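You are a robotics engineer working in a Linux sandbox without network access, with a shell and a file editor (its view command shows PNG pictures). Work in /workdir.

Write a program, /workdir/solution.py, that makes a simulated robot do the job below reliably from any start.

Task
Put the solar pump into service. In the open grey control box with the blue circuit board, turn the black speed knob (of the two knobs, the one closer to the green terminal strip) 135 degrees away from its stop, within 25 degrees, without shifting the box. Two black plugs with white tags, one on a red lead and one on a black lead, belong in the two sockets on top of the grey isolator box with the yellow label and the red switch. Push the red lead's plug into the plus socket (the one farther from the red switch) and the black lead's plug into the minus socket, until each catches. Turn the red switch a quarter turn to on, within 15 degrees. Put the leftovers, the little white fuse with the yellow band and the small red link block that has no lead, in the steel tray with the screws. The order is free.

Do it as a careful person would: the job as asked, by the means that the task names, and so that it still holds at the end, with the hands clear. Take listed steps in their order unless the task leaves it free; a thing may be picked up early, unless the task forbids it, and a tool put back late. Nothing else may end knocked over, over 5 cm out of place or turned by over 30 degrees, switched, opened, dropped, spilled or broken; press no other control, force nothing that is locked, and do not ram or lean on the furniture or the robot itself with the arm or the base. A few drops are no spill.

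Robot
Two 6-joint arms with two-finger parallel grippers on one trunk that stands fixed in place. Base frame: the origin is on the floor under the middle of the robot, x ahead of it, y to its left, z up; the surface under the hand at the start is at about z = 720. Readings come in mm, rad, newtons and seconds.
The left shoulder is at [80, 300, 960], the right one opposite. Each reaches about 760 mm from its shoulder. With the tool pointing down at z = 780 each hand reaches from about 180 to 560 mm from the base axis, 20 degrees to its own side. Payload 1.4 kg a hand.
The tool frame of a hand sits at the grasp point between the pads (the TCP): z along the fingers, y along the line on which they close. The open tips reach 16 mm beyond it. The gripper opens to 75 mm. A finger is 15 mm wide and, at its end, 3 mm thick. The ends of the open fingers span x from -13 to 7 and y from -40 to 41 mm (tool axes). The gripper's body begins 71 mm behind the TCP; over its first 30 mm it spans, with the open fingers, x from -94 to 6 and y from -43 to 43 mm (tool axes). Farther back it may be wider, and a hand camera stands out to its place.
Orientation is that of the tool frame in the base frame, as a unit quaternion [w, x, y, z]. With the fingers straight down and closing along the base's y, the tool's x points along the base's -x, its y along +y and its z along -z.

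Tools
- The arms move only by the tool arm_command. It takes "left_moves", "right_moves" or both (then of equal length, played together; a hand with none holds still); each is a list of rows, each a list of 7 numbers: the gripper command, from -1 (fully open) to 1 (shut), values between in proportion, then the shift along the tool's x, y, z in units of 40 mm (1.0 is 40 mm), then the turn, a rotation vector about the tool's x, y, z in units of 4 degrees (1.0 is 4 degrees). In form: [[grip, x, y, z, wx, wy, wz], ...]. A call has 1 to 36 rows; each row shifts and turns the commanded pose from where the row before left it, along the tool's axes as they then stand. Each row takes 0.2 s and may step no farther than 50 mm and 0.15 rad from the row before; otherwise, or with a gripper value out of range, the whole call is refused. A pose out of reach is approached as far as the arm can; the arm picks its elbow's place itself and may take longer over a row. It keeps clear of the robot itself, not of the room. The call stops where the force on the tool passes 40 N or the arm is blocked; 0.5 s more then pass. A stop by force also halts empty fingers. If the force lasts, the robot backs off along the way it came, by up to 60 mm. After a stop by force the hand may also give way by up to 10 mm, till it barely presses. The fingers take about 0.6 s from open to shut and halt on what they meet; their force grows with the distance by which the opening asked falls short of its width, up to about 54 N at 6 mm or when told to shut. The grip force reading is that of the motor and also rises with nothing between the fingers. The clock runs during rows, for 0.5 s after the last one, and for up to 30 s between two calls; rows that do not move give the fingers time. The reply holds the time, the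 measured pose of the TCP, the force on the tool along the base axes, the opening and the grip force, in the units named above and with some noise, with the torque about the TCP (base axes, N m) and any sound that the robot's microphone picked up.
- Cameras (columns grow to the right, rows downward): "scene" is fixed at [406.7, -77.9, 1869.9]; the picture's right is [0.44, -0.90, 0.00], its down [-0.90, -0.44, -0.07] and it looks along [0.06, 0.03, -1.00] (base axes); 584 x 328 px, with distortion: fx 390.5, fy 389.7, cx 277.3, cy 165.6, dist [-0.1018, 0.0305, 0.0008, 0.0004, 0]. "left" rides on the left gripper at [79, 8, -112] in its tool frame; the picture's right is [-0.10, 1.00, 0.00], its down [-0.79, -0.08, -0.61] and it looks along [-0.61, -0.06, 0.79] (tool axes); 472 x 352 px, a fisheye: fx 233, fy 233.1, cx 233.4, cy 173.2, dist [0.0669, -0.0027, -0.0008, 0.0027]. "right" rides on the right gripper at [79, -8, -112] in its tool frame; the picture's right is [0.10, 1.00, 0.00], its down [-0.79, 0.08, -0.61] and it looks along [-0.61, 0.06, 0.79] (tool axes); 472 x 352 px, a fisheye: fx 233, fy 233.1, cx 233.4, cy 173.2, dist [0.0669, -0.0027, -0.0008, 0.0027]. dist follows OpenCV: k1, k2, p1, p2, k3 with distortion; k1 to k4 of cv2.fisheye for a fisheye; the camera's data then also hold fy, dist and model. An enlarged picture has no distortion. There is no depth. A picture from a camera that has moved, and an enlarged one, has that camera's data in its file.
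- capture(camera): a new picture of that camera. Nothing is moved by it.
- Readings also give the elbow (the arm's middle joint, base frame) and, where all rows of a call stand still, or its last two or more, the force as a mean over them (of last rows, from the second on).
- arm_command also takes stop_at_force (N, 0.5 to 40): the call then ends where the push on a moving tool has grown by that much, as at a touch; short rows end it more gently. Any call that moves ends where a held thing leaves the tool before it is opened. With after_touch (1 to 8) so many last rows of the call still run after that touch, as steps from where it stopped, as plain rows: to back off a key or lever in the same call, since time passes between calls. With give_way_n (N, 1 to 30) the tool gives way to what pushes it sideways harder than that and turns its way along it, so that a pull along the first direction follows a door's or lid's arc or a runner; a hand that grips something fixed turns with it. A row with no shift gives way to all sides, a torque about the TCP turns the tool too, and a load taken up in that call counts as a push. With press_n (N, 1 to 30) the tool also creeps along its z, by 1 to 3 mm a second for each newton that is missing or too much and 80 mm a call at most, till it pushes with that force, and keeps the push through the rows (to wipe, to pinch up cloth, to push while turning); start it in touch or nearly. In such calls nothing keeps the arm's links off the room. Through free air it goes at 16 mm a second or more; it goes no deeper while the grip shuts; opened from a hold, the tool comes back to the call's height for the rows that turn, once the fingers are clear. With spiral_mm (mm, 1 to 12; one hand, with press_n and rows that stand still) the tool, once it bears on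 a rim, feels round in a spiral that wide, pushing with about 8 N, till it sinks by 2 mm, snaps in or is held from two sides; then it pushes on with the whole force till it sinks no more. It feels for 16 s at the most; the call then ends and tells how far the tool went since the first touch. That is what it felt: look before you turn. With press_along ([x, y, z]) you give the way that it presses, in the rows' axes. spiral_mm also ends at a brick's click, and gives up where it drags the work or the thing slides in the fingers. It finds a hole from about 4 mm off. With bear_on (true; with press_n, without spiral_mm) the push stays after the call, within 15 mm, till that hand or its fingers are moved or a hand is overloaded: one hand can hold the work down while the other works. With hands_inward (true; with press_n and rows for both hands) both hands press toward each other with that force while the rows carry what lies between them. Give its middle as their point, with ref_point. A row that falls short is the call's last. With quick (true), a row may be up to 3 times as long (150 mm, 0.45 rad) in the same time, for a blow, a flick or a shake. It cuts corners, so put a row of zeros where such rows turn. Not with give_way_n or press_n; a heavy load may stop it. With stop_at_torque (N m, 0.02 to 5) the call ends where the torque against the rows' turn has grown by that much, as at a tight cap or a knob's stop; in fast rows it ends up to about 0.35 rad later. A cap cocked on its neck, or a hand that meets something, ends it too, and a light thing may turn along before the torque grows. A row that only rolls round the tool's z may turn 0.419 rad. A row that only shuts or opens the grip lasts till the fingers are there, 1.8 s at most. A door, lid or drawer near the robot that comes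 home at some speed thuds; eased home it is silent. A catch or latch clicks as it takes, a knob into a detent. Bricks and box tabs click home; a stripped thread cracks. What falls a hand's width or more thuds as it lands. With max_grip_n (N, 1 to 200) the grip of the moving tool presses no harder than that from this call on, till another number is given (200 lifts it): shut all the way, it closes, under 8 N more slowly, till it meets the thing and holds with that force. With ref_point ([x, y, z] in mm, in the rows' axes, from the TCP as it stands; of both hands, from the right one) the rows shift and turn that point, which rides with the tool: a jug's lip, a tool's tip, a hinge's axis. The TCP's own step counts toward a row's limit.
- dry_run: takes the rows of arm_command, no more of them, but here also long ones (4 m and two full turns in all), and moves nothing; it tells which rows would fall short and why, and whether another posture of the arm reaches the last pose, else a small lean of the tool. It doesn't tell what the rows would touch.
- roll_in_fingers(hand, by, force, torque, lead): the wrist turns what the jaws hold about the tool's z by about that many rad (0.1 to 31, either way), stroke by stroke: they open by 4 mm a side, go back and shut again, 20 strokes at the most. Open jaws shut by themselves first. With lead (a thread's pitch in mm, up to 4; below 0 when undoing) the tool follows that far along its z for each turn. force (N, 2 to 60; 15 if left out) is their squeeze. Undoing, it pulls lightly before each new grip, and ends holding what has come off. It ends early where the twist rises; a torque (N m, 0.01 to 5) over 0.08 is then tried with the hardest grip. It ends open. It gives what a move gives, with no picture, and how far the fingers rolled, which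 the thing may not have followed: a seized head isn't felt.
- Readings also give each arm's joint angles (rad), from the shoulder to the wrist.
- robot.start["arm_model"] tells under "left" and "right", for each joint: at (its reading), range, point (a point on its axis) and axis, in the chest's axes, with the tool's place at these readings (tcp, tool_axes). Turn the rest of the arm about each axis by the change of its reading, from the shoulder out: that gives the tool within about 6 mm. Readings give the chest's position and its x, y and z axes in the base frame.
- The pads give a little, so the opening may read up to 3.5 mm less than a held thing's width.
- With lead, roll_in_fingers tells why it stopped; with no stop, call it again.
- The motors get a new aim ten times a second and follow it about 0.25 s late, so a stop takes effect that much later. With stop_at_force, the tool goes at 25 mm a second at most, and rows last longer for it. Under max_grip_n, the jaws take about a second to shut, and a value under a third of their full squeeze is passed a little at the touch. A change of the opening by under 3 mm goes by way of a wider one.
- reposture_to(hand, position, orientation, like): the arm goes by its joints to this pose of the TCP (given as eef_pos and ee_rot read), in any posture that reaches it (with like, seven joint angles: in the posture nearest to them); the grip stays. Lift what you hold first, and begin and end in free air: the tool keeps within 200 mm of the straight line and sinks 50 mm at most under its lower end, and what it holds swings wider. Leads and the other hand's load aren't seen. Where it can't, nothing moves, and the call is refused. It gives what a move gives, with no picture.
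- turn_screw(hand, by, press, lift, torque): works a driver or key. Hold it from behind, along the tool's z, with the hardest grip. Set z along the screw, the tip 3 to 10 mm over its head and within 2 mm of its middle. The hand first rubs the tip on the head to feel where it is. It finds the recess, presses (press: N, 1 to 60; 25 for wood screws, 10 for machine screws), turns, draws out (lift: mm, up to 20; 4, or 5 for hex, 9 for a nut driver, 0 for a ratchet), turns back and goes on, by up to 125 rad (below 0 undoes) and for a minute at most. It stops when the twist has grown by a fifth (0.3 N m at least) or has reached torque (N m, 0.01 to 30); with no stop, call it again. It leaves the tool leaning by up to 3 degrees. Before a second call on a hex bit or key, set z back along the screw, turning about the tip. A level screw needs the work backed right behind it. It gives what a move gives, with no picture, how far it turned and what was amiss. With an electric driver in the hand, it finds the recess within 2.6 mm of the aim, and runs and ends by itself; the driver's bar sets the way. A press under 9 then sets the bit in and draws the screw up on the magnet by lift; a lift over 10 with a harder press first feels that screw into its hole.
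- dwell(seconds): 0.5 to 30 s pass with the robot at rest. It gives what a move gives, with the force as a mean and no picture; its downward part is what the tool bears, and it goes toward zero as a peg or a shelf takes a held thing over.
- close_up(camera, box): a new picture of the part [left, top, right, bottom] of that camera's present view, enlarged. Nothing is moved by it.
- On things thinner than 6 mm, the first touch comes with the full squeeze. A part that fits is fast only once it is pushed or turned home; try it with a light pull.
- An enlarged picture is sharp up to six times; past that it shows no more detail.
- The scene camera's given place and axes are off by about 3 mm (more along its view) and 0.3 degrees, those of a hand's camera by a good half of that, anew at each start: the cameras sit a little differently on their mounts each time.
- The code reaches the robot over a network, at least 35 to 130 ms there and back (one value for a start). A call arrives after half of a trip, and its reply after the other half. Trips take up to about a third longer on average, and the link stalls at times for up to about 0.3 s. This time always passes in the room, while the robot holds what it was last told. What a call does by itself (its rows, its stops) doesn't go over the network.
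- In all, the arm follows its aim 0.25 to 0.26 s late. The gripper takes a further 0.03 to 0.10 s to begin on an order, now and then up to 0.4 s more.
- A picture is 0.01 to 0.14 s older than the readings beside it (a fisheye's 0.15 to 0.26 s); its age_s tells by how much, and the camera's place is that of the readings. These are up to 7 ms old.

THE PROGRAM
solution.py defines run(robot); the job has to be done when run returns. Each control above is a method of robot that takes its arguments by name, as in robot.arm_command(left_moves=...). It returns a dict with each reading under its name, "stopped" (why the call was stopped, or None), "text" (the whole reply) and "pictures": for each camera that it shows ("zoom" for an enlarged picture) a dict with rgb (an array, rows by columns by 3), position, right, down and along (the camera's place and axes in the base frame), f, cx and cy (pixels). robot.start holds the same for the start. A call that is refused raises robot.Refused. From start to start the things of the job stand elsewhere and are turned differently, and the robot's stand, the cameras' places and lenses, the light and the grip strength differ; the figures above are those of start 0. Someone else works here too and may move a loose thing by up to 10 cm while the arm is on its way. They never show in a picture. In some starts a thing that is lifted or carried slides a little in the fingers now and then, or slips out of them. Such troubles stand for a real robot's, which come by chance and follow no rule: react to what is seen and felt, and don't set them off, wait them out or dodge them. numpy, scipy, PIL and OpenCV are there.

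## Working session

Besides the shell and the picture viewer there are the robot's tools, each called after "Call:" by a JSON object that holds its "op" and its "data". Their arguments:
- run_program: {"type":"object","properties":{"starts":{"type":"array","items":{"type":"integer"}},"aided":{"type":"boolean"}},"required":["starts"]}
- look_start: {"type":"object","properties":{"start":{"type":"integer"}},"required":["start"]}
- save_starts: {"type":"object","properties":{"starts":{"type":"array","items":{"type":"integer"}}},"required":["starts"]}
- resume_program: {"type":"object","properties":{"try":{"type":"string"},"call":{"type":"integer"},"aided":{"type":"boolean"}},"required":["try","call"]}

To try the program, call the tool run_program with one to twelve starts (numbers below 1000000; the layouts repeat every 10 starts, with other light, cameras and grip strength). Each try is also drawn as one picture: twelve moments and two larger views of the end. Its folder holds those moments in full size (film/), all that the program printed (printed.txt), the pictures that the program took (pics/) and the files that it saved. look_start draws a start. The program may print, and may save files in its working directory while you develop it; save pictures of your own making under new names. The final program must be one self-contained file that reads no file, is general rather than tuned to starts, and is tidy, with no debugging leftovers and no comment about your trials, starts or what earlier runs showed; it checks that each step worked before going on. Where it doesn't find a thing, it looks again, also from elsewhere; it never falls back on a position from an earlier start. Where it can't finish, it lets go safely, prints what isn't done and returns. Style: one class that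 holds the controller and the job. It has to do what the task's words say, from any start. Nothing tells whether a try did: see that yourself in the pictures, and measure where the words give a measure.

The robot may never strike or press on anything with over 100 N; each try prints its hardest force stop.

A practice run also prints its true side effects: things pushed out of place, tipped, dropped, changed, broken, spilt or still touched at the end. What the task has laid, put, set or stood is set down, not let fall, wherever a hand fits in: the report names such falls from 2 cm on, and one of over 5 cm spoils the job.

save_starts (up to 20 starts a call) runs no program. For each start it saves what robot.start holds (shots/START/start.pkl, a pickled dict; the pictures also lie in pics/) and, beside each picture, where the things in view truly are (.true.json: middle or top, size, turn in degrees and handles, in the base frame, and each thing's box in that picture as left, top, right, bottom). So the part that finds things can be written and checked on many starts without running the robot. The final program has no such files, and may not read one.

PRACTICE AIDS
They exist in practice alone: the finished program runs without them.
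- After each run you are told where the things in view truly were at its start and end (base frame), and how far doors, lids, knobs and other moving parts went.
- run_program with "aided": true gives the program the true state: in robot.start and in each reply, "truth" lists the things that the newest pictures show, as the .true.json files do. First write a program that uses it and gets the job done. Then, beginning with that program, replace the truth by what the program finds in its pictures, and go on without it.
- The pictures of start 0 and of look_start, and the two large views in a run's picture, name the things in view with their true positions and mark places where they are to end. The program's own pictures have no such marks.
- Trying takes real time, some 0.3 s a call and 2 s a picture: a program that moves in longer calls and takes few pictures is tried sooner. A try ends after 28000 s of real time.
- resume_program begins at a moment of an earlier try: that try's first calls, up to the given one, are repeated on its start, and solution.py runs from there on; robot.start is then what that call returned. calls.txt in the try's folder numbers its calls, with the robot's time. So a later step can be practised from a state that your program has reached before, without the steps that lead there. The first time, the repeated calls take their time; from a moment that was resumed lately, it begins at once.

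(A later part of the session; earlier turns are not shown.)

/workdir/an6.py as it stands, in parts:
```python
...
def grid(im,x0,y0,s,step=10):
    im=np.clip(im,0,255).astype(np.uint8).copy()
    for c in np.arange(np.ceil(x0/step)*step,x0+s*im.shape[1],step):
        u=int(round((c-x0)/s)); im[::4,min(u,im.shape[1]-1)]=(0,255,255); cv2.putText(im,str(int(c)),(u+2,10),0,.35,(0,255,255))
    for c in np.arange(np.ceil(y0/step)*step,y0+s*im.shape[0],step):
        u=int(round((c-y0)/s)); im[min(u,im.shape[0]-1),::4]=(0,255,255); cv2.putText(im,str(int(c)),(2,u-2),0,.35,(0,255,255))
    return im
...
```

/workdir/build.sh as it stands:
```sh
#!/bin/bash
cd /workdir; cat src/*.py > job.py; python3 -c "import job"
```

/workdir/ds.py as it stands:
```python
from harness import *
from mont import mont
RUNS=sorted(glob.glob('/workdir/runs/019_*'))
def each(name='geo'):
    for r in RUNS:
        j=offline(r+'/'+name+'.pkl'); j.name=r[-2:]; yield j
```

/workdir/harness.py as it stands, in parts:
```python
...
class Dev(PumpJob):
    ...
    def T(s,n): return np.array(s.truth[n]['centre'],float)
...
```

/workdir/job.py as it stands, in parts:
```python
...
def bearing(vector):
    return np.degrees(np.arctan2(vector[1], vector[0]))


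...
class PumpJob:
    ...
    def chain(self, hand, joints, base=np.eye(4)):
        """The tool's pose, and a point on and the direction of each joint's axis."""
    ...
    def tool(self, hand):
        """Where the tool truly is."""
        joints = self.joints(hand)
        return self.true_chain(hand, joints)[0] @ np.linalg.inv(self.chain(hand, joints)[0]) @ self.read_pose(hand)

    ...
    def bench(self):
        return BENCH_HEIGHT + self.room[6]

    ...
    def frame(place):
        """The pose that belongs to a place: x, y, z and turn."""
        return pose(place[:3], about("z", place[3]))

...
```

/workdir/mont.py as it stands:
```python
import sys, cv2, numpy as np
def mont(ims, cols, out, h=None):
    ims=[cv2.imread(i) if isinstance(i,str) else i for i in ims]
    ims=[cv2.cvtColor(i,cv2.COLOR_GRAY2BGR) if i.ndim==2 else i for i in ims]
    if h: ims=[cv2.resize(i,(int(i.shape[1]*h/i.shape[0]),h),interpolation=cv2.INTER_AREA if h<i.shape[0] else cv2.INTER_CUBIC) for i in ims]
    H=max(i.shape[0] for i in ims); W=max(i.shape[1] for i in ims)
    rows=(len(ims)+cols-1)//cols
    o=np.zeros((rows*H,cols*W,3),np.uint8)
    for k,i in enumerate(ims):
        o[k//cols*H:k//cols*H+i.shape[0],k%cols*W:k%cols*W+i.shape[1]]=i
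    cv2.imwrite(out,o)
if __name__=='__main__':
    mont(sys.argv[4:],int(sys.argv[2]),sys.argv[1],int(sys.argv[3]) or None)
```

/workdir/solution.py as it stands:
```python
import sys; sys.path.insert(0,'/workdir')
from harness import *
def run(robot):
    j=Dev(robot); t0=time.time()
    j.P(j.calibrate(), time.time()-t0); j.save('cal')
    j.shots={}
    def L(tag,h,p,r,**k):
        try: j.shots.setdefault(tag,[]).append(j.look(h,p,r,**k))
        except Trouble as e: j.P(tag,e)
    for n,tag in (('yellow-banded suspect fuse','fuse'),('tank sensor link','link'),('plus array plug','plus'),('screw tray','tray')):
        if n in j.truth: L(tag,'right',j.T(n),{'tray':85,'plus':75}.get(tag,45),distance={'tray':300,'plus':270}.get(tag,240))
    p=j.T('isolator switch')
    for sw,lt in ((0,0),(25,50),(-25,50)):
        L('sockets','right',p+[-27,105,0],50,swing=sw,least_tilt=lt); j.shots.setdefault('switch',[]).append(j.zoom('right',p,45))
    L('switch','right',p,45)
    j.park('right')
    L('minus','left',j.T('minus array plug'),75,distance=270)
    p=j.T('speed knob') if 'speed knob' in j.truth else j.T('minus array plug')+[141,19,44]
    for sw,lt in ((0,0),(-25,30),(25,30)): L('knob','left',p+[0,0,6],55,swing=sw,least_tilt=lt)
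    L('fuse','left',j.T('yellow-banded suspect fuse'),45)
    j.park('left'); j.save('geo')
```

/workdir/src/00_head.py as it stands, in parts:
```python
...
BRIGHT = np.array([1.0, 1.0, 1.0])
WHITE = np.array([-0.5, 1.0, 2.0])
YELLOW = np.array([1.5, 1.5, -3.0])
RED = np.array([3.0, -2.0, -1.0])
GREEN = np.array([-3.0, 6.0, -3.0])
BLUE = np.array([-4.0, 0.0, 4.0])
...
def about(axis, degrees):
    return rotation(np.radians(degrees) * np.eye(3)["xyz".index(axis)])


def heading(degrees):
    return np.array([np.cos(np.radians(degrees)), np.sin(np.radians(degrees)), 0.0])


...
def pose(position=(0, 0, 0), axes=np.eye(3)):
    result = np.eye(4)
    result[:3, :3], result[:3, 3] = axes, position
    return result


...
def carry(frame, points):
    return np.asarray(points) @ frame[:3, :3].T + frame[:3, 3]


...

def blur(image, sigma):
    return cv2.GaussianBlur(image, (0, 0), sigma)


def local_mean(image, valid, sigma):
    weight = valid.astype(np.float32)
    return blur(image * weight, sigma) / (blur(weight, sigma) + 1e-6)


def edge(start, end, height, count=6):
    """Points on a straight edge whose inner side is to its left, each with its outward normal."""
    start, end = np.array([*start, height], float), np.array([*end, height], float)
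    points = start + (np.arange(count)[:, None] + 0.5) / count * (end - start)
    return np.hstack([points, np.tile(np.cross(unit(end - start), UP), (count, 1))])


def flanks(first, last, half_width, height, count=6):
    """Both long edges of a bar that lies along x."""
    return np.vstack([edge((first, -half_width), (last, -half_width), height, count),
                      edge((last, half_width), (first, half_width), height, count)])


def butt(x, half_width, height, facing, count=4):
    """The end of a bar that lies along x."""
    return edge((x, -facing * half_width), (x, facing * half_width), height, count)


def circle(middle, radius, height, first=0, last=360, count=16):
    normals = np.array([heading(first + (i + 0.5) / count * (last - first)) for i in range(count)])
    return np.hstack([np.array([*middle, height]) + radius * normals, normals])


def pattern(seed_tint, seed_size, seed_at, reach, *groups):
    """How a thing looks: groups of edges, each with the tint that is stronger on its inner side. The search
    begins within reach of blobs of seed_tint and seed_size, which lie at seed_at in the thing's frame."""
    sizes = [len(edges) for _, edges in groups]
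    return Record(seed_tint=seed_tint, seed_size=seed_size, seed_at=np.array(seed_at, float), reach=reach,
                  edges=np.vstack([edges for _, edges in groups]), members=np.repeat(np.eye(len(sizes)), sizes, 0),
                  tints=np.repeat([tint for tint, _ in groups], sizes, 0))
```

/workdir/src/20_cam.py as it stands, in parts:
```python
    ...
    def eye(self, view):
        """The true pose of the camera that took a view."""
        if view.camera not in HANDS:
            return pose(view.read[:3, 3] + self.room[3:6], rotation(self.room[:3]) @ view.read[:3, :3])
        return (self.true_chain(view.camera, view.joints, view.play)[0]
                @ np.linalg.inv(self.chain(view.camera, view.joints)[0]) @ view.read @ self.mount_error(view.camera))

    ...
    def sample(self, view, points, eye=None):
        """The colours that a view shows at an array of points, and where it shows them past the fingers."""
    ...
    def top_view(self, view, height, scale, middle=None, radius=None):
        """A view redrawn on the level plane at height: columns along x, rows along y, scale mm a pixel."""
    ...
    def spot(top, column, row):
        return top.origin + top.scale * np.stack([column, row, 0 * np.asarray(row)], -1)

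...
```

View /workdir/v/a.png

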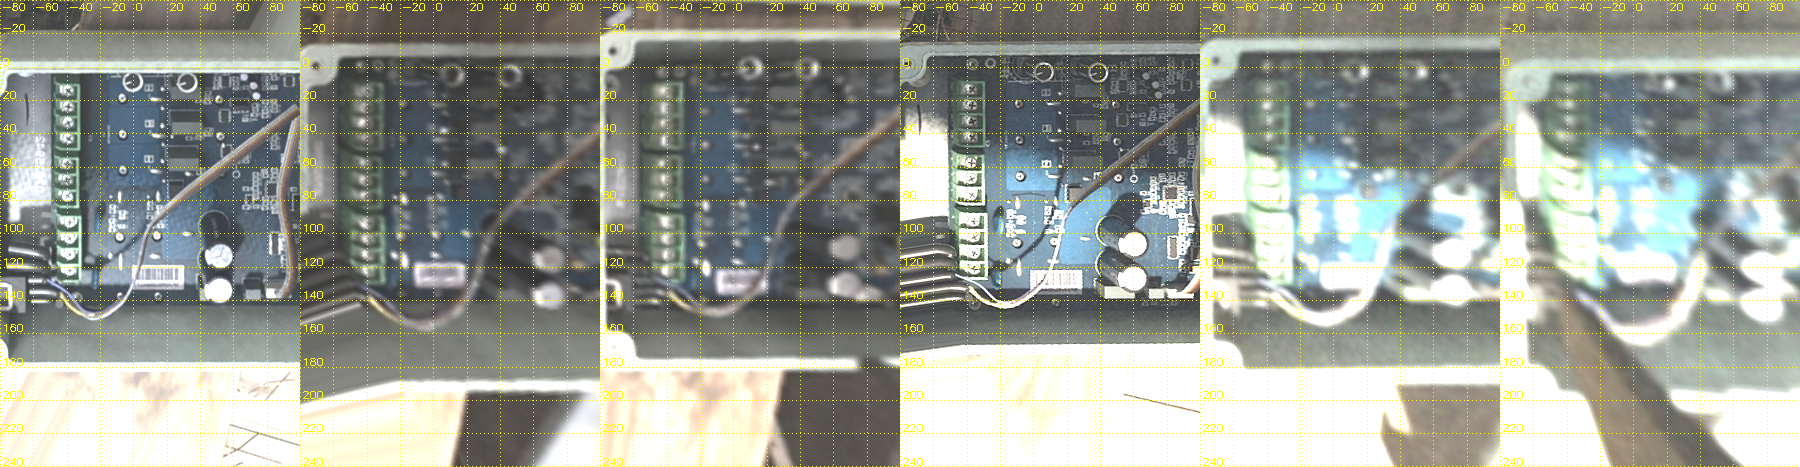

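```bash
cd /workdir && python3 - <<'E'
import re
h=open('src/00_head.py').read()
h=h[:h.index('def pattern(')]
h=h.replace('''def blur(image''','''def level(place):
    """The pose that belongs to a place: x, y, z and turn."""
    return pose(place[:3], about("z", place[3]))


def blur(image''')
h+='''def wide(edges, factor):
    """Edges whose sides are compared farther apart."""
    return edges * [1, 1, 1, factor, factor, factor]


def ring(tint, middle, inner, outer, height):
    return (tint, circle(middle, outer, height)), (-tint, circle(middle, inner, height))


def pattern(name, seed, *groups, **facts):
    """How a thing looks: groups of edges, each with the tint that is stronger on its inner side."""
    sizes = [len(edges) for _, edges in groups]
    edges = np.vstack([edges for _, edges in groups])
    middle = (edges[:, :3].min(0) + edges[:, :3].max(0)) / 2
    return Record(name=name, seed=seed, edges=edges, members=np.repeat(np.eye(len(sizes)), sizes, 0),
                  tints=np.repeat([tint for tint, _ in groups], sizes, 0), middle=middle,
                  radius=np.linalg.norm(edges[:, :3] - middle, axis=1).max(), **facts)


def blob(tint, size, at, reach, hollow=False):
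    """Where the search for a thing begins: within reach of a blob or ring, which lies at a point of its frame."""
    return Record(tint=tint, size=size, at=np.array(at, float), reach=reach, hollow=hollow)


'''
open('src/00_head.py','w').write(h)
E
cat > src/05_things.py <<'E'
# The things, each in its own frame: x along it and z up from the bench. Those that are handled have a width, the
# point at which they are held, the squeeze in N and how far they reach from that point along x.
FUSE = pattern(
    "fuse", blob(YELLOW, 4, (0, 0, 7), 3),
    (YELLOW, flanks(-6, 6, 5, 5)), (YELLOW, butt(7.5, 3.5, 9, 1)), (YELLOW, butt(-7.5, 3.5, 9, -1)),
    (WHITE + BLUE, np.vstack([flanks(9, 18, 5, 5, 4), butt(19, 3, 6, 1)])),
    (WHITE + BLUE, np.vstack([flanks(-18, -9, 5, 5, 4), butt(-19, 3, 6, -1)])),
    good=0.48, width=10.0, hold=(0, 0, 5), squeeze=15, ends=(-19, 19))
LINK = pattern(
    "link block", blob(RED, 6, (-6, 0, 10), 7),
    (RED, edge((-15, -7.5), (15, -7.5), 9, 8)), (RED, edge((15, 7.5), (-15, 7.5), 9, 8)), (RED, butt(-16, 7, 9, -1, 6)),
    (RED, np.vstack([edge((15.5, -7), (15.5, -3.5), 9, 2), edge((15.5, 3.5), (15.5, 7), 9, 2)])),
    (-RED, np.vstack([flanks(0, 14, 2.5, 9, 4), butt(-3, 2, 11, -1, 2)])),
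    good=0.6, width=16.0, hold=(0, 0, 6), squeeze=20, ends=(-26, 16))
RED_PLUG, BLACK_PLUG = (pattern(
    f"{lead} lead's plug", blob(WHITE, 5, (-84, -8, 8), 5),
    (-0.7 * BRIGHT, np.vstack([flanks(-56, -11, 8.1, 8, 10), flanks(-8, -1, 5, 8, 2), butt(0, 4, 8, 1)])),
    (WHITE, edge((-67, 3.5), (-85, 3.5), 8)), (WHITE, edge((-76, -3.5), (-67, -3.5), 8, 3)),
    (WHITE, butt(-66, 2.5, 10, 1, 3)), (WHITE, butt(-85.5, 2.5, 10, -1, 3)),
    (WHITE, np.vstack([edge((-92, -5), (-92, -17), 8, 4), edge((-91, -17.5), (-79, -17.5), 8, 4),
                       edge((-78, -17), (-78, -6), 8, 4)])),
    good=0.5, width=16.2, hold=(-32, 0, 8), squeeze=60, ends=(-60, 32), lead=lead) for lead in ("red", "black"))
TRAY = pattern(
    "tray", blob(WHITE + BLUE, 24, (0, 0, 5), 20),
    (BRIGHT, edge((-40, -38), (40, -38), 3, 8)), (BRIGHT, edge((40, 38), (-40, 38), 3, 8)),
    (BRIGHT, butt(47.5, 30, 3, 1, 6)), (BRIGHT, butt(-47.5, 30, 3, -1, 6)),
    (BLUE + 0.3 * WHITE, wide(np.vstack([flanks(-42, 42, 42, 10, 5), butt(52, 32, 10, 1), butt(-52, 32, 10, -1)]), 4)),
    good=0.5)
SOCKET_PLACES = {"red": (-27, 128, 71), "black": (-27, 82.5, 71)}
ISOLATOR = pattern(
    "isolator", blob(RED, 13, (0, 0, 72), 10),
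    (YELLOW, circle((0, 0), 26.5, 65)), (RED, circle((0, 0), 18.5, 68)),
    *((-BRIGHT, circle(place[:2], 11.5, 66)) for place in SOCKET_PLACES.values()),
    good=0.45)
SOCKET = pattern("socket", blob(YELLOW, 2, (0, 0, 71), 1), *ring(YELLOW + BRIGHT, (0, 0), 1.5, 2.8, 71), good=0.5)
SWITCH_MARK = pattern("switch's mark", None, (WHITE, flanks(8, 19, 1.1, 88)), (WHITE, butt(6, 0.5, 88, -1)), good=0.5)
BOARD = pattern(
    "circuit board", blob(GREEN, 8, (-39, 68, 45), 30),
    (GREEN, wide(edge((-34, 10), (-34, 66), 45, 10), 2)), (GREEN, wide(edge((-34, 70), (-34, 126), 45, 10), 2)),
    (GREEN, wide(edge((-47, 126), (-47, 10), 45, 20), 2)), (BLUE, wide(edge((-28, 110), (-28, 20), 38, 12), 6)),
    good=0.4)
KNOBS = pattern(
    "knobs", blob(BRIGHT, 5.9, (0, 0, 59.5), 0.5, hollow=True),
    *ring(BRIGHT, (0, 0), 5.3, 6.5, 59.5), *ring(BRIGHT, (32.5, 0), 5.3, 6.5, 59.5),
    (GREEN, wide(edge((-28, 12), (-28, 45), 43, 12), 7)),
    good=0.5)


E
cat > src/30_see.py <<'E'
    # ---------------------------------------------------------------- seeing things

    def likeness(self, thing, view, places, span, plane=np.eye(4)):
        """How well a view shows a thing at each of some places, from the tints span mm to either side of its edges."""
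        points = thing.edges[:, :3] + span * np.array([-1, 1])[:, None, None] * thing.edges[:, 3:]
        x, y, z = points.reshape(-1, 3).T
        cos, sin = np.cos(np.radians(places[:, 3:])), np.sin(np.radians(places[:, 3:]))
        points = places[:, None, :3] + np.dstack([cos * x - sin * y, sin * x + cos * y, 0 * cos + z])
        rgb, valid = self.sample(view, carry(plane, points))
        inner, outer = np.split(np.log(rgb + np.float32(12)), 2, axis=1)
        valid = np.logical_and(*np.split(valid, 2, axis=1))
        steps = np.sum((inner - outer) * thing.tints, -1)
        steps = valid * steps / np.sqrt(0.6 + steps ** 2)
        groups = (steps @ thing.members + 0.03) / (valid @ thing.members + 0.1)
        return groups.mean(1) - 0.7 * groups.std(1)

    def fit(self, thing, view, place, spread, pivot=(0, 0), count=600, plane=np.eye(4)):
        """The sighting of a thing near a given place that a view bears out best."""
        best, spread, pivot = np.array([place], float), np.array(spread, float), complex(*pivot[:2])
        finest = max(0.6, 1.3 * np.linalg.norm(view.read[:3, 3] - carry(plane, place[:3])) / view.picture["f"])
        for step in range(8):
            parents = best[np.arange(count if step == 0 else 200) % len(best)]
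            places = parents + spread * self.random.uniform(-1, 1, parents.shape)
            places[:len(best)] = best
            swing = pivot * (np.exp(1j * np.radians(parents[:, 3])) - np.exp(1j * np.radians(places[:, 3])))
            places[:, :2] += np.c_[swing.real, swing.imag]
            scores = self.likeness(thing, view, places, max(finest, min(0.6 * spread[0], 3.0)), plane)
            best, spread = places[np.argsort(-scores)[:max(1, 8 - 2 * step)]], np.minimum(0.6 * spread, [6, 6, 6, 9])
        return Record(place=best[0], score=scores.max(), view=view)

    def seeds(self, seed, view, middle, radius, count=5):
        """The places in a view where a tinted blob or ring stands out most from its surroundings."""
        top = self.top_view(view, self.bench + seed.at[2], 0.5 if seed.hollow else min(seed.size / 4, 3.0), middle, radius)
        if not top:
            return []
        layer, size = top.log @ seed.tint.astype(np.float32), seed.size / top.scale
        strength = local_mean(layer, top.valid, size) - local_mean(layer, top.valid, 2.2 * size)
        if seed.hollow:
            off = np.hypot(*np.mgrid[-2 * size:2 * size + 1, -2 * size:2 * size + 1]) - size
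            lines = np.tanh(3 * (layer - blur(layer, 3)))
            strength = cv2.filter2D(lines, -1, np.float32((1 - (off / 1.5) ** 2) * np.exp(-(off / 1.5) ** 2 / 2)))
        strength = strength * top.valid
        rows, columns = np.nonzero((strength == cv2.dilate(strength, np.ones((2 * int(size) + 3,) * 2))) & (strength > 0))
        best = np.argsort(-strength[rows, columns])[:count]
        return self.spot(top, columns[best], rows[best])

    def sightings(self, thing, views, middle=None, radius=None):
        """The places at which views may show a thing, with their scores, the best first."""
        seed, found = thing.seed, []
        for view in filter(None, views):
            for point in self.seeds(seed, view, middle, radius):
                found.append(self.fit(thing, view, [*(point - seed.at)[:2], self.bench, 0],
                                      [seed.reach, seed.reach, 0, 180], seed.at, max(800, int(200 * seed.reach))))
        return sorted(found, key=lambda sighting: -sighting.score)

    def tints_at(self, sighting, points, tint):
        rgb = self.sample(sighting.view, carry(level(sighting.place), points))[0]
        return np.log(rgb + 12.0) @ tint

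    def lead_redness(self, sighting):
        x, y = np.meshgrid(np.arange(-98, -88, 1.0), np.arange(-3, 3.1, 0.5))
        return np.median(self.tints_at(sighting, np.dstack([x, y, 0 * x + 8]), RED).max(0))

    def pointer_angle(self, sighting):
        """Where the white line on the speed knob points, in the frame of the knobs."""
        angles = np.arange(0, 360, 2)
        points = np.array([[radius * heading(angle) + KNOBS.seed.at for angle in angles] for radius in (2.6, 3.2, 3.8)])
        profile = self.tints_at(sighting, points, BRIGHT).mean(0)
        return angles[np.argmax(sum(np.roll(profile, shift) for shift in range(-3, 4)))]

E
sed -i '/self.dbg = /d' src/20_cam.py; ./build.sh
cat > an9.py <<'E'
from ds import *
def draw(j,thing,s,r,px=200):
    v,place=s.view,s.place
    c=carry(level(place),thing.middle); c[2]=j.bench+thing.edges[0,2]; t=j.top_view(v,c[2],2*r/px,c,r); im=t.rgb[:px,:px,::-1].copy()
    P=carry(level(place),thing.edges[:,:3]); P=t.eye+(P-t.eye)*((c[2]-t.eye[2])/(P[:,2]-t.eye[2]))[:,None]
    for p in P: cv2.circle(im,tuple(((p-t.origin)[:2]/t.scale).round().astype(int).tolist()),1,(0,255,0),-1)
    return im
if __name__=='__main__':
  ims=[]
  for j in each():
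    p=j.T('speed knob'); o=[]
    for v in j.shots['knob']:
        S=j.sightings(KNOBS,[v],p,70); s=S[0]; o.append(f"{s.score:.2f}/{S[1].score:.2f} {(s.place-np.r_[p,0])[[0,1,3]]} a{j.pointer_angle(s)}")
        if v is j.shots['knob'][0]: ims.append(draw(j,KNOBS,s,50))
    t0=time.time(); S=j.sightings(BOARD,j.views); ok=[np.linalg.norm(s.place[:2]-p[:2])<40 for s in S]
    o.append('| board '+' '.join(f'{s.score*100:.0f}{"*" if k else ""}' for s,k in zip(S[:6],ok))+f' {(S[0].place-np.r_[p,0])[[0,1,3]]} {time.time()-t0:.0f}s')
    for k in ('plus','minus'):
        s=j.sightings(RED_PLUG,j.shots[k])[0]; o.append(f'{k} {s.score:.2f} {s.place[3]%360:.0f} r{j.lead_redness(s):.1f}')
    print(j.name,*o)
  mont(ims,5,'v/a.png')
E
python3 an9.py
```

```text
10 0.49/0.30 [  2.7   5.6 -10.3] a160 0.47/0.29 [ 2.5  3.2 -9.9] a160 0.45/0.31 [  2.2   4.6 -10.7] a158 | board 87 83 83 81 81 78 [ 335.6 -606.4   91.5] 21s plus 0.75 90 r2.4 minus 0.73 262 r0.2
12 0.34/0.30 [ 67.3  53.8 -69.9] a354 0.38/0.27 [ -2.7   1.4 -11.5] a162 0.46/0.32 [ -1.4   0.8 -11.3] a158 | board 88 87 85 85 84 82 [ -50.2 -338.7 -179.9] 20s plus 0.81 89 r2.0 minus 0.63 261 r0.1
13 0.41/0.36 [46.6  4.7 -5.6] a156 0.35/0.33 [-1.7 36.1 36.8] a56 0.65/0.36 [  2.3   5.1 -10.9] a160 | board 87 87 86 86 82 80 [ -42.9 -337.5 -179.8] 19s plus 0.40 88 r2.2 minus 0.60 261 r0.2
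14 0.36/0.26 [  4.8   2.8 -10.7] a158 0.41/0.24 [  4.7   0.6 -11.1] a162 0.33/0.30 [-31.7  46.4  61.1] a198 | board 70 67 65 59 59 58 [  35.2 -530.2   -0.6] 20s plus 0.77 89 r2.5 minus 0.68 261 r0.2
15 0.54/0.36 [ -4.9   2.  -10.6] a160 0.61/0.36 [ -3.9   0.9 -10.8] a160 0.58/0.35 [ -5.8  -0.7 -10.9] a158 | board 80 76 71 71 69 67 [  38.6 -558.9    0.5] 19s plus 0.80 89 r2.1 minus 0.51 257 r0.2
16 0.32/0.31 [-44.1  32.2 101.9] a22 0.34/0.24 [-49.   25.6  78. ] a88 0.31/0.30 [-45.6  38.6  57. ] a212 | board 89 88 86 86 85 84 [  32.8 -543.3    2.1] 18s plus 0.64 89 r2.4 minus 0.53 261 r0.1
17 0.51/0.29 [  4.4   4.  -11. ] a162 0.49/0.39 [  4.2   0.9 -10.9] a164 0.46/0.31 [  4.4   4.  -11.4] a160 | board 91 89 86 86 86 85 [  47.8 -537.9    0.5] 19s plus 0.73 90 r2.1 minus 0.61 261 r0.1
18 0.24/0.23 [-28.7 -45.8 -78.9] a354 0.25/0.20 [-0.1  5.4 -9.6] a160 0.33/0.31 [ -1.1   4.9 -10.3] a144 | board 79 76 71 68 66 65 [ -46.5 -347.7 -178.3] 20s plus 0.72 90 r2.2 minus 0.59 262 r0.1
19 0.33/0.31 [ 69.7  56.5 -68.4] a54 0.36/0.23 [ -8.4   6.3 -10.4] a162 0.39/0.31 [ -9.   -0.5 -11.9] a152 | board 90 90 89 87 87 86 [ -51.5 -342.  -180. ] 18s plus 0.86 90 r2.1 minus 0.61 261 r0.2
```

```bash
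cd /workdir && python3 - <<'E'
from an9 import *
ims=[];ims2=[]
np.set_printoptions(precision=2)
for j in each():
    p=j.T('speed knob'); v=j.shots['knob'][0]
    R=pattern('r',KNOBS.seed,*ring(BRIGHT,(0,0),5.3,6.5,59.5))
    S=j.sightings(R,[v],p,16); s=S[0]
    S2=j.sightings(R,[v],p+32.5*heading(-11),16); s2=S2[0]
    rr=np.arange(3,8.1,.4)
    P=np.array([[r*heading(a)+[0,0,59.5] for a in range(0,360,10)] for r in rr])
    print(j.name,round(s.score,2),round(s2.score,2),np.linalg.norm((s.place-s2.place)[:2]).round(1),bearing(s2.place-s.place).round(1),np.median(j.tints_at(s,P,BRIGHT/3),1))
    pl=np.r_[s.place[:3],bearing(s2.place-s.place)]
    x,y=np.meshgrid(np.arange(-55,45,.3),np.arange(-25,55,.3)); im=j.sample(v,carry(level(pl),np.dstack([x,y,0*x+45])))[0][...,::-1]
    from an6 import grid
    ims.append(grid(im*1.3,-55,-25,.3))
print(rr)
mont(ims[:8],4,'v/a.png')
E
```

```text
10 0.64 0.52 32.7 -10.3 [4.23 4.24 4.24 4.22 4.54 5.04 5.1  4.99 4.69 4.27 4.14 4.13 4.14]Traceback (most recent call last):
  File "<stdin>", line 14, in <module>
  File "/workdir/an6.py", line 1, in <module>
    from an5 import *
  File "/workdir/an5.py", line 2, in <module>
    N={'fuse':('yellow-banded suspect fuse',FUSE),'link':('tank sensor link',LINK),'plus':('plus array plug',PLUG),'minus':('minus array plug',PLUG),'tray':('screw tray',TRAY),'switch':('isolator switch',ISOLATOR)}
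                                                                                                             ^^^^
NameError: name 'PLUG' is not defined
```

View /workdir/v/a.png

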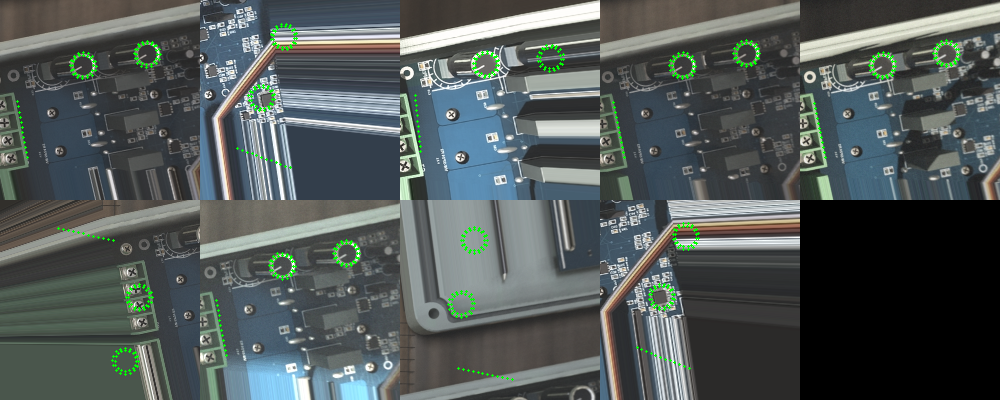

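```bash
cd /workdir && cat >> an9.py <<'E'
def grid(im,x0,y0,s,step=10):
    im=np.clip(im,0,255).astype(np.uint8).copy()
    for c in np.arange(np.ceil(x0/step)*step,x0+s*im.shape[1],step):
        u=int(round((c-x0)/s)); im[::4,min(u,im.shape[1]-1)]=(0,255,255); cv2.putText(im,str(int(c)),(u+2,10),0,.35,(0,255,255))
    for c in np.arange(np.ceil(y0/step)*step,y0+s*im.shape[0],step):
        u=int(round((c-y0)/s)); im[min(u,im.shape[0]-1),::4]=(0,255,255); cv2.putText(im,str(int(c)),(2,u-2),0,.35,(0,255,255))
    return im
def rect(j,v,F,z,x0,x1,y0,y1,s,gain=1.3):
    x,y=np.meshgrid(np.arange(x0,x1,s),np.arange(y0,y1,s))
    return grid(gain*j.sample(v,carry(F,np.dstack([x,y,0*x+z])))[0][...,::-1],x0,y0,s)
def groups(j,thing,s,span=.6,plane=np.eye(4)):
    o=[]
    for g in range(thing.members.shape[1]):
        m=thing.members[:,g]>0; t=Record(edges=thing.edges[m],tints=thing.tints[m],members=np.ones((m.sum(),1)))
        o.append(int(100*j.likeness(t,s.view,s.place[None],span,plane)[0]))
    return o
E
python3 - <<'E'
from an9 import *
ims=[];ims2=[]
np.set_printoptions(precision=2)
for j in each():
    p=j.T('speed knob'); v=j.shots['knob'][0]
    R=pattern('r',blob(BRIGHT,5.45,(0,0,59.5),.5,True),*ring(BRIGHT,(0,0),4.7,6.2,59.5))
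    S=j.sightings(R,[v],p,16); s=S[0]
    S2=j.sightings(R,[v],p+32.5*heading(-11),16); s2=S2[0]
    print(j.name,round(s.score,2),round(s2.score,2),np.linalg.norm((s.place-s2.place)[:2]).round(1),bearing(s2.place-s.place).round(1))
    pl=np.r_[s.place[:3],bearing(s2.place-s.place)]
    ims.append(rect(j,v,level(pl),45,-55,45,-25,55,.3))
mont(ims[:8],4,'v/a.png')
E
```

```text
10 0.96 0.94 32.6 -10.4
12 0.95 0.94 31.8 -11.4
13 0.41 0.43 32.1 -9.7
14 0.94 0.93 32.4 -10.7
15 0.94 0.86 32.4 -11.0
16 0.91 0.9 30.6 -11.2
17 0.94 0.93 32.8 -10.5
18 0.95 0.93 32.0 -10.3
19 0.93 0.95 32.4 -10.0
```

View /workdir/v/a.png

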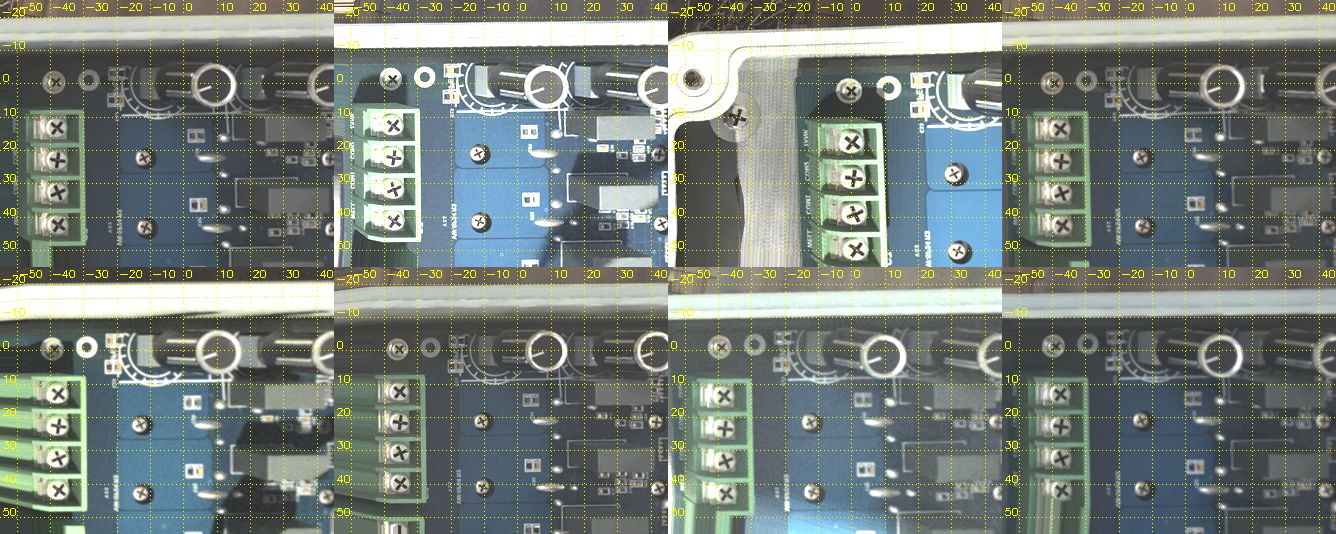

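```bash
cd /workdir && python3 - <<'E'
s=open('src/05_things.py').read()
s=s[:s.index('BOARD = ')]+'''BOARD = pattern(
    "circuit board", blob(GREEN - RED, 8, (-39, 68, 45), 30),
    (GREEN, wide(edge((-29, 10), (-29, 66), 45, 10), 2)), (GREEN, wide(edge((-29, 70), (-29, 126), 45, 10), 2)),
    (-RED, wide(edge((-48, 126), (-48, 10), 45, 20), 2)), (BLUE, wide(edge((-38, 110), (-38, 20), 38, 12), 14)),
    good=0.4)
KNOBS = pattern(
    "knobs", blob(BRIGHT, 5.5, (0, 0, 59.5), 0.5, hollow=True),
    *ring(BRIGHT, (0, 0), 4.7, 6.2, 59.5), *ring(BRIGHT, (32.3, 0), 4.7, 6.2, 59.5),
    (GREEN, wide(edge((-28.3, 12), (-28.3, 45), 45, 12), 3)),
    good=0.55)


'''
open('src/05_things.py','w').write(s)
E
./build.sh; cat > an10.py <<'E'
from an9 import *
ims=[]
for j in each():
    p=j.T('speed knob'); o=[]
    for v in j.shots['knob']:
        S=j.sightings(KNOBS,[v],p,70); s=S[0]; o.append(f"{s.score:.2f}/{S[1].score:.2f} a{j.pointer_angle(s)}")
    t0=time.time(); S=j.sightings(BOARD,j.views); ok=[np.linalg.norm(s.place[:2]-p[:2])<40 for s in S]
    o.append('| board '+' '.join(f'{s.score*100:.0f}{"*" if k else ""}' for s,k in zip(S[:6],ok))+f' {(S[0].place-np.r_[p,0])[[0,1,3]]} {time.time()-t0:.0f}s')
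    p=j.T('isolator switch'); o.append('| sock')
    for v in j.shots['sockets']:
      for k in ('red','black'):
        q=np.r_[p[:2]+[1,0],j.bench]+SOCKET_PLACES[k]; S=j.sightings(SOCKET,[v],q,18); s=S[0]
        o.append(f'{s.score*100:.0f}/{S[1].score*100:.0f}'+(str((s.place[:2]-q[:2])) if k=='red' else ''))
        if v is j.shots['sockets'][0] and k=='red': ims.append(draw(j,SOCKET,s,14,150))
    print(j.name,*o)
mont(ims,9,'v/a.png')
E
python3 an10.py
```

```text
10 0.88/0.51 a156 0.86/0.49 a160 0.79/0.47 a164 | board 57 55 54 52 52 48 [ -79.8 -308.7  176.3] 19s | sock 87/7[1.7 1.9] 81/13 84/9[4.8 2.2] 92/13 94/17[5.2 0.6] 93/19
12 0.85/0.49 a158 0.80/0.46 a166 0.80/0.49 a160 | board 60 49 46 43 43 42 [ -61.3 -321.5  161.3] 18s | sock 84/11[-4.3 -4.3] 84/7 86/10[-4.8 -4.6] 92/11 93/15[-6.8 -1. ] 94/10
13 0.36/0.35 a182 0.35/0.28 a146 0.66/0.41 a150 | board 46 45 45 45 42 41 [ -85.2 -343.5 -178.4] 19s | sock 88/8[4.2 0.3] 90/7 90/17[ 0.1 -1.8] 92/14 93/16[1.4 2.1] 93/13
14 0.89/0.51 a160 0.86/0.49 a164 0.79/0.47 a166 | board 52 46 45 43 43 41 [-108.1 -790.   -81.5] 21s | sock 89/13[ 1.  -1.3] 89/5 89/9[ 0.5 -0.3] 93/11 94/10[-0.3  0.6] 93/7
15 0.83/0.55 a156 0.77/0.44 a162 0.78/0.46 a160 | board 50 50 45 44 43 43 [ -10.6 -675.3   95. ] 20s | sock 84/14[-4.  -5.9] 85/22 84/11[-3.8 -4.7] 89/15 94/15[-8.4 -3.2] 93/15
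16 0.30/0.29 a88 0.25/0.25 a318 0.40/0.24 a166 | board 60 54 52 52 49 47 [  99.5 -669.9   93.7] 20s | sock 92/7[-14.3 -10.7] 84/6 93/9[-18.3 -20.3] 97/17 19/15[-4.5 18. ] 16/12
17 0.86/0.51 a156 0.83/0.48 a162 0.72/0.45 a158 | board 50 50 42 42 42 41 [-108.5 -358.2 -165.4] 20s | sock 80/7[ 5.4 -1.5] 83/8 79/7[5.  1.4] 86/9 88/12[ 4.6 -1.1] 89/11
18 0.88/0.51 a158 0.85/0.50 a164 0.77/0.45 a156 | board 57 54 53 52 50 47 [ -69.9 -323.   165.2] 20s | sock 94/12[4.2 2.3] 92/9 94/7[2.2 3.1] 95/13 93/13[-2.8  5.5] 94/15
19 0.87/0.52 a152 0.73/0.43 a158 0.75/0.44 a148 | board 60 51 51 47* 45 43 [ 103.1 -440.3  136. ] 21s | sock 85/9[-1.3 -3. ] 78/7 87/28[-5.5 -3.2] 87/10 95/18[-8.9 -2. ] 95/9
```

View /workdir/v/a.png

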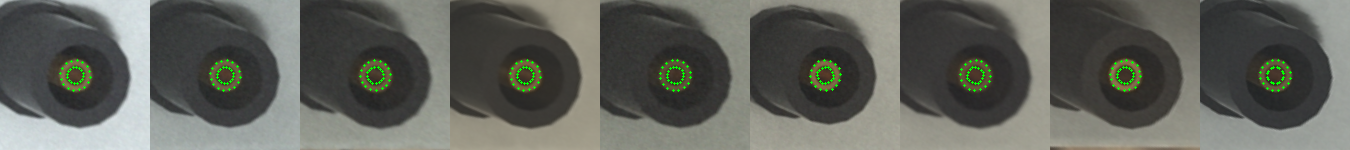

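```bash
cd /workdir && python3 - <<'E'
from an9 import *
ims=[]
for j in each():
    if j.name not in ('10','14','17'): continue
    x0,x1,y0,y1=BENCH_AREA
    x,y=np.meshgrid(np.arange(x0,x1,3.),np.arange(y0,y1,3.)); P=np.dstack([x,y,0*x+j.bench+42])
    im=np.zeros(P.shape,np.uint8)
    for v in j.views:
        if v.camera=='scene':
            r,ok=j.sample(v,P); im[ok]=r[ok]
    L=np.log(im+12.).astype(np.float32)
    g=np.minimum(L[...,1]-L[...,0],L[...,1]-L[...,2]); b=L[...,2]-L[...,0]
    ims+=[im[...,::-1],np.clip(128+500*g,0,255).astype(np.uint8)]
mont(ims,6,'v/a.png')
E
```

```text
(no output)
```

View /workdir/v/a.png

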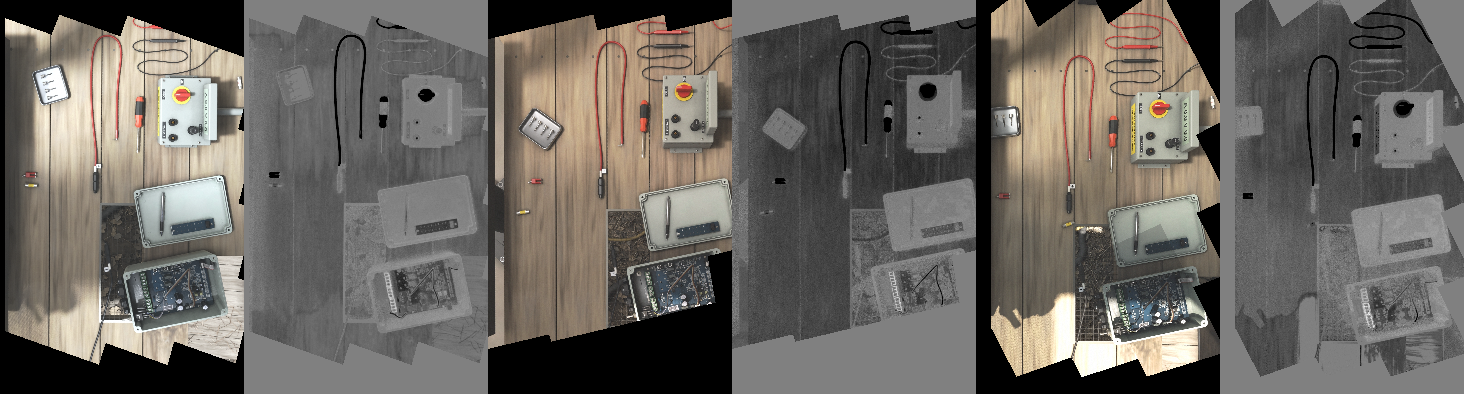

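```bash
cd /workdir && python3 - <<'E'
s=open('src/05_things.py').read()
a=s.index('BOARD = '); b=s.index('KNOBS = ')
s=s[:a]+'''BOARD = pattern(
    "circuit board", blob(BLUE, 30, (0, 0, 38), 12),
    *((BLUE - 0.3 * BRIGHT, wide(circle((0, 0), 75, 38, first, first + 90, 12), 30)) for first in range(0, 360, 90)))
'''+s[b:]
open('src/05_things.py','w').write(s)
E
./build.sh; cat > an10.py <<'E'
from an9 import *
for j in each():
    p=j.T('speed knob')+about('z',-11)@[45,65,0]; o=[]
    t0=time.time(); S=j.sightings(BOARD,j.views); ok=[np.linalg.norm(s.place[:2]-p[:2])<50 for s in S]
    o.append('| board '+' '.join(f'{s.view.camera[0]}{s.score*100:.0f}{"*" if k else ""}' for s,k in zip(S[:8],ok))+f' {(S[0].place[:2]-p[:2])} {time.time()-t0:.0f}s')
    print(j.name,*o)
E
python3 an10.py
```

```text
10 | board l93 r91 r88 l87* l87* l86 l84 l84* [-17.9  47.9] 10s
12 | board l92* l92 l90 l90 l89 l89 r88 l87* [-31.2  29.8] 11s
13 | board l94 l94* r92 l91 r91 l91 l90 l90 [-52.7  12.9] 10s
14 | board l92* l92* l91* l91* r90 l89* r88 r88 [-17.2  42. ] 10s
15 | board l94 l91 l91* l90 l90 l90* r90 l89 [-59.7   9.7] 9s
16 | board r88 l87 r86 r85 l82 l78 r78 r77 [ -24.4 -201.7] 9s
17 | board l93* l91* r86 r86 l86 l85 r85 l84 [-11.4  46.5] 10s
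18 | board l87 l87* r85 r85 l83 l83 l82* l81 [-24.8  50.6] 10s
19 | board l93* l92 l91 l90 r90 l89 l89 l88 [-25.5  29.2] 10s
```

```bash
cd /workdir && cat > an10.py <<'E'
from an9 import *
for j in each():
    p=j.T('speed knob'); o=[]
    t0=time.time(); S=j.sightings(KNOBS,j.views); ok=[np.linalg.norm(s.place[:2]-p[:2])<15 for s in S]
    o.append('| '+' '.join(f'{s.view.camera[0]}{s.score*100:.0f}{"*" if k else ""}' for s,k in zip(S[:8],ok))+f' {(S[0].place[:2]-p[:2])} {time.time()-t0:.0f}s')
    print(j.name,*o)
E
python3 an10.py
```

```text
10 | s70* s68* l58* l53* l50* s44 s41 l40 [-1.1  2.8] 18s
12 | s85* s76* s61* l51* s50 s50 s49 l48* [-3.8 -0.5] 18s
13 | s64* s56* l48* s41 s40 s40 l39 s38 [-0.4  4.5] 16s
14 | s86* s64 s64* s50 l38* l33* s30 l30 [-0.7  0.4] 17s
15 | s76* s75* s45 s43 s37 s35 s31 s31 [-8.3 -1. ] 18s
16 | s80* s53 s44* s32 l31 s31 l31 s31 [-6.7 -2.8] 17s
17 | s81* s78* s51 s31 s31 s30 s30 s29 [1.6 0.6] 17s
18 | s74* s68* s42 l40* s39 s32 l31 l29 [-2.5  4.3] 17s
19 | s85* s61* l51* l49* s48 s47 s44* l41 [-6.8  0.5] 17s
```

```bash
cd /workdir && python3 - <<'E'
from ds import *
np.set_printoptions(precision=2)
for j in each():
    print(j.name,[np.round(gap(j.chain(v.camera,v.joints)[0]@j.arms[v.camera].mount,v.read),2).tolist() for v in j.views if v.camera=='right'][::3]); break
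print(j.reading.keys()); a=j.arms['right']; print(np.linalg.inv(a.tool)[:3,:3]@(a.points-a.tool[:3,3]).T)
E
cat runs/018_start1/log.txt | tail -12 | cut -c1-250; grep -l snap runs/*/log.txt; grep -h -B3 -A3 snap runs/*/log.txt | cut -c1-260 | head -20; cat runs/009_start1/solution.py 2>/dev/null | head -40; ls runs/009_start1
```

```text
10 [[0.29, 0.04], [0.44, 0.18], [0.62, 0.14], [0.29, 0.1]]
dict_keys(['stopped', 'text', 't', 'left_eef_pos', 'left_ee_rot', 'left_force', 'left_wrist_torque', 'left_grip_width', 'left_finger_force', 'left_joint angles', 'left_elbow', 'right_eef_pos', 'right_ee_rot', 'right_force', 'right_wrist_torque', 'right_grip_width', 'right_finger_force', 'right_joint angles', 'right_elbow', "left joints allow a turn about the tool's z of", 'chest position', 'chest axes', 'truth', 'pictures'])
[[ 214.64  196.42  183.37  -44.15  -80.3   -43.92]
 [-108.53 -100.97  -97.23   -0.36   15.57    0.04]
 [ 114.51   73.45 -190.17 -240.34 -166.27 -131.04]]
274 [0. 0.] [-1.  -0.4  5.4] [-4.5 -0.7 -0.4] [-0.2 -3.1 -1.5] [-0.6 -3.7 -4.2] [-0.1 -2.4 -4. ]
286 [2. 0.] [0.4 0.5 4.6] [-2.9 -0.1 -0.6] [ 0.3 -2.9 -2.4] [-0.4 -3.6 -4.2] [-0.1 -2.5 -4. ]
297 [-2.  0.] [-4.1 -0.5  2.7] [-5.3 -0.3 -0.4] [-0.2 -2.7 -1.1] [-0.4 -3.6 -4.3] [ 0.1 -3.1 -3.8]
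311 [0. 2.] [-0.9  0.   5.2] [-3.4  1.6 -0.5] [ 0.2 -1.6 -2. ] [ 0.2 -3.4 -4.2] [ 0.3 -2.1 -4.4]
325 [ 0. -2.] [-1.4 -1.3  5.1] [-4.6 -1.4 -0.3] [ 0.5 -2.9 -2.2] [ 0.2 -3.4 -4.4] [ 0.5 -1.8 -4.4]
339 [2. 2.] [0.6 1.9 4. ] [-1.7  2.1 -0.1] [ 0.8 -1.3 -2.4] [ 0.3 -2.9 -4.3] [ 0.8 -2.3 -4.4]
351 [-2. -2.] [-3.9 -2.4  3.9] [-4.9 -2.3 -0.1] [-0.  -3.1 -0.9] [ 0.4 -3.2 -4.1] [ 0.7 -2.2 -4.5]
365 [0. 3.] [-3.   3.   2.2] [-3.3  2.8 -0. ] [ 0.8 -1.  -2.2] [ 0.6 -2.8 -4.4] [ 0.9 -2.  -4.3]
378 [ 3. -3.] [ 1.5 -3.   5.3] [-0.9 -1.8 -0.1] [ 1.2 -2.9 -2.5] [ 0.9 -2.9 -4.3] [ 1.1 -1.7 -4.6]
381 saved grid
runs/017_start1/log.txt
263 tilt wiggle [ 1.6 -2.1 -6.4] F [ 3.8 -0.1  4.2] M [-0.6  0.6 -1. ] 15.7
265 twist wiggle [ 1.7 -1.5 -7.2] F [1.6 1.  3.9] M [ 0.   0.1 -0.7] 15.7
267 tilt wiggle 12 [ 1.5 -1.6 -8.3] F [-0.8  0.7  3.9] M [-1.2 -1.4 -0.4] 15.7
269   >> arm_command heard: snap
269 tilt wiggle 18 [  1.7  -1.  -10.4] F [-1.7  0.1  2.8] M [-1.2 -1.3 -0.2] 15.7
271 tilt wiggle 22 [  1.   -0.5 -11.9] F [-2.2  0.4  2.6] M [-0.5 -1.  -0.1] 15.7
273 saved grid
import sys; sys.path.insert(0,'/workdir')
from harness import *
def run(robot):
    j=Dev(robot,'/workdir/runs/008_start1/hover.pkl'); h='right'
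    def tr(n,c='right'):
        j.capture(c); t=j.truth[n]; j.P(n,t['centre'],t.get('yaw'),t.get('tilt'),t.get('now'))
    th=68; local=np.array([-1,0,10.]); ax=np.array([np.sin(np.radians(th)),0,np.cos(np.radians(th))]); tl=local+32*ax
    sock=np.array([682.9,-150.9,793]); R=pointing(j.outward(h,sock),th)
    I=lambda up: pose(sock+up*UP-R@tl,R)
    j.line(h,I(4),step=4); logsettle(j,h,I(4)); j.zoom(h,sock+4*UP,25); tr('plus array plug'); j.show(h)
    j.send(h,[],rest=10,press_n=15,spiral_mm=5,press_along=ax.tolist()); j.P(j.reading['text'].split('\n')[-6:]); j.show(h); tr('plus array plug'); j.zoom(h,sock+4*UP,25)
    j.send(h,[],rest=15,press_n=30,press_along=ax.tolist()); j.show(h); tr('plus array plug'); j.zoom(h,sock+4*UP,25)
    T=j.tool(h)
    for up in (5,10):
        j.line(h,shifted(T,up*UP),step=4); j.show(h,'pull')
    j.line(h,T); j.open_to(h,32); j.line(h,shifted(T,-50*T[:3,2])); tr('plus array plug'); j.zoom(h,sock+30*UP,60); j.zoom('scene',sock,200)
    j.save('in')
    piv=np.array([709.8,-278.7,801.]); j.open_to(h,30)
    def S(roll,az=10,tilt=43):
        R=pointing(az,tilt,roll); return pose(piv-R@[0,0,8],R)
    j.travel(h,shifted(S(0,0),-70*S(0)[:3,2]),150); j.line(h,shifted(S(0,0),-25*S(0)[:3,2])); j.line(h,S(0,0)); logsettle(j,h,S(0,0))
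    j.zoom(h,piv,40); j.P(j.close(h,40))
    for r in range(10,110,10):
        j.P(j.reaches(h,S(-r,r/10),margin=.03)); j.line(h,S(-r,r/10)); j.capture(h); j.show(h,f"r={r} {j.truth['isolator switch']['now']} {j.reading['right_wrist_torque']} {np.round(gap(j.tool(h),S(-r,r/10)),1)}")
        if j.truth['isolator switch']['now']>85: break
    j.zoom(h,piv,40); j.open_to(h,40); T=j.tool(h); j.line(h,shifted(T,-60*T[:3,2]+20*UP)); tr('isolator switch')
calls.txt
film
film.png
in.pkl
log.txt
pics
printed.txt
solution.py
```

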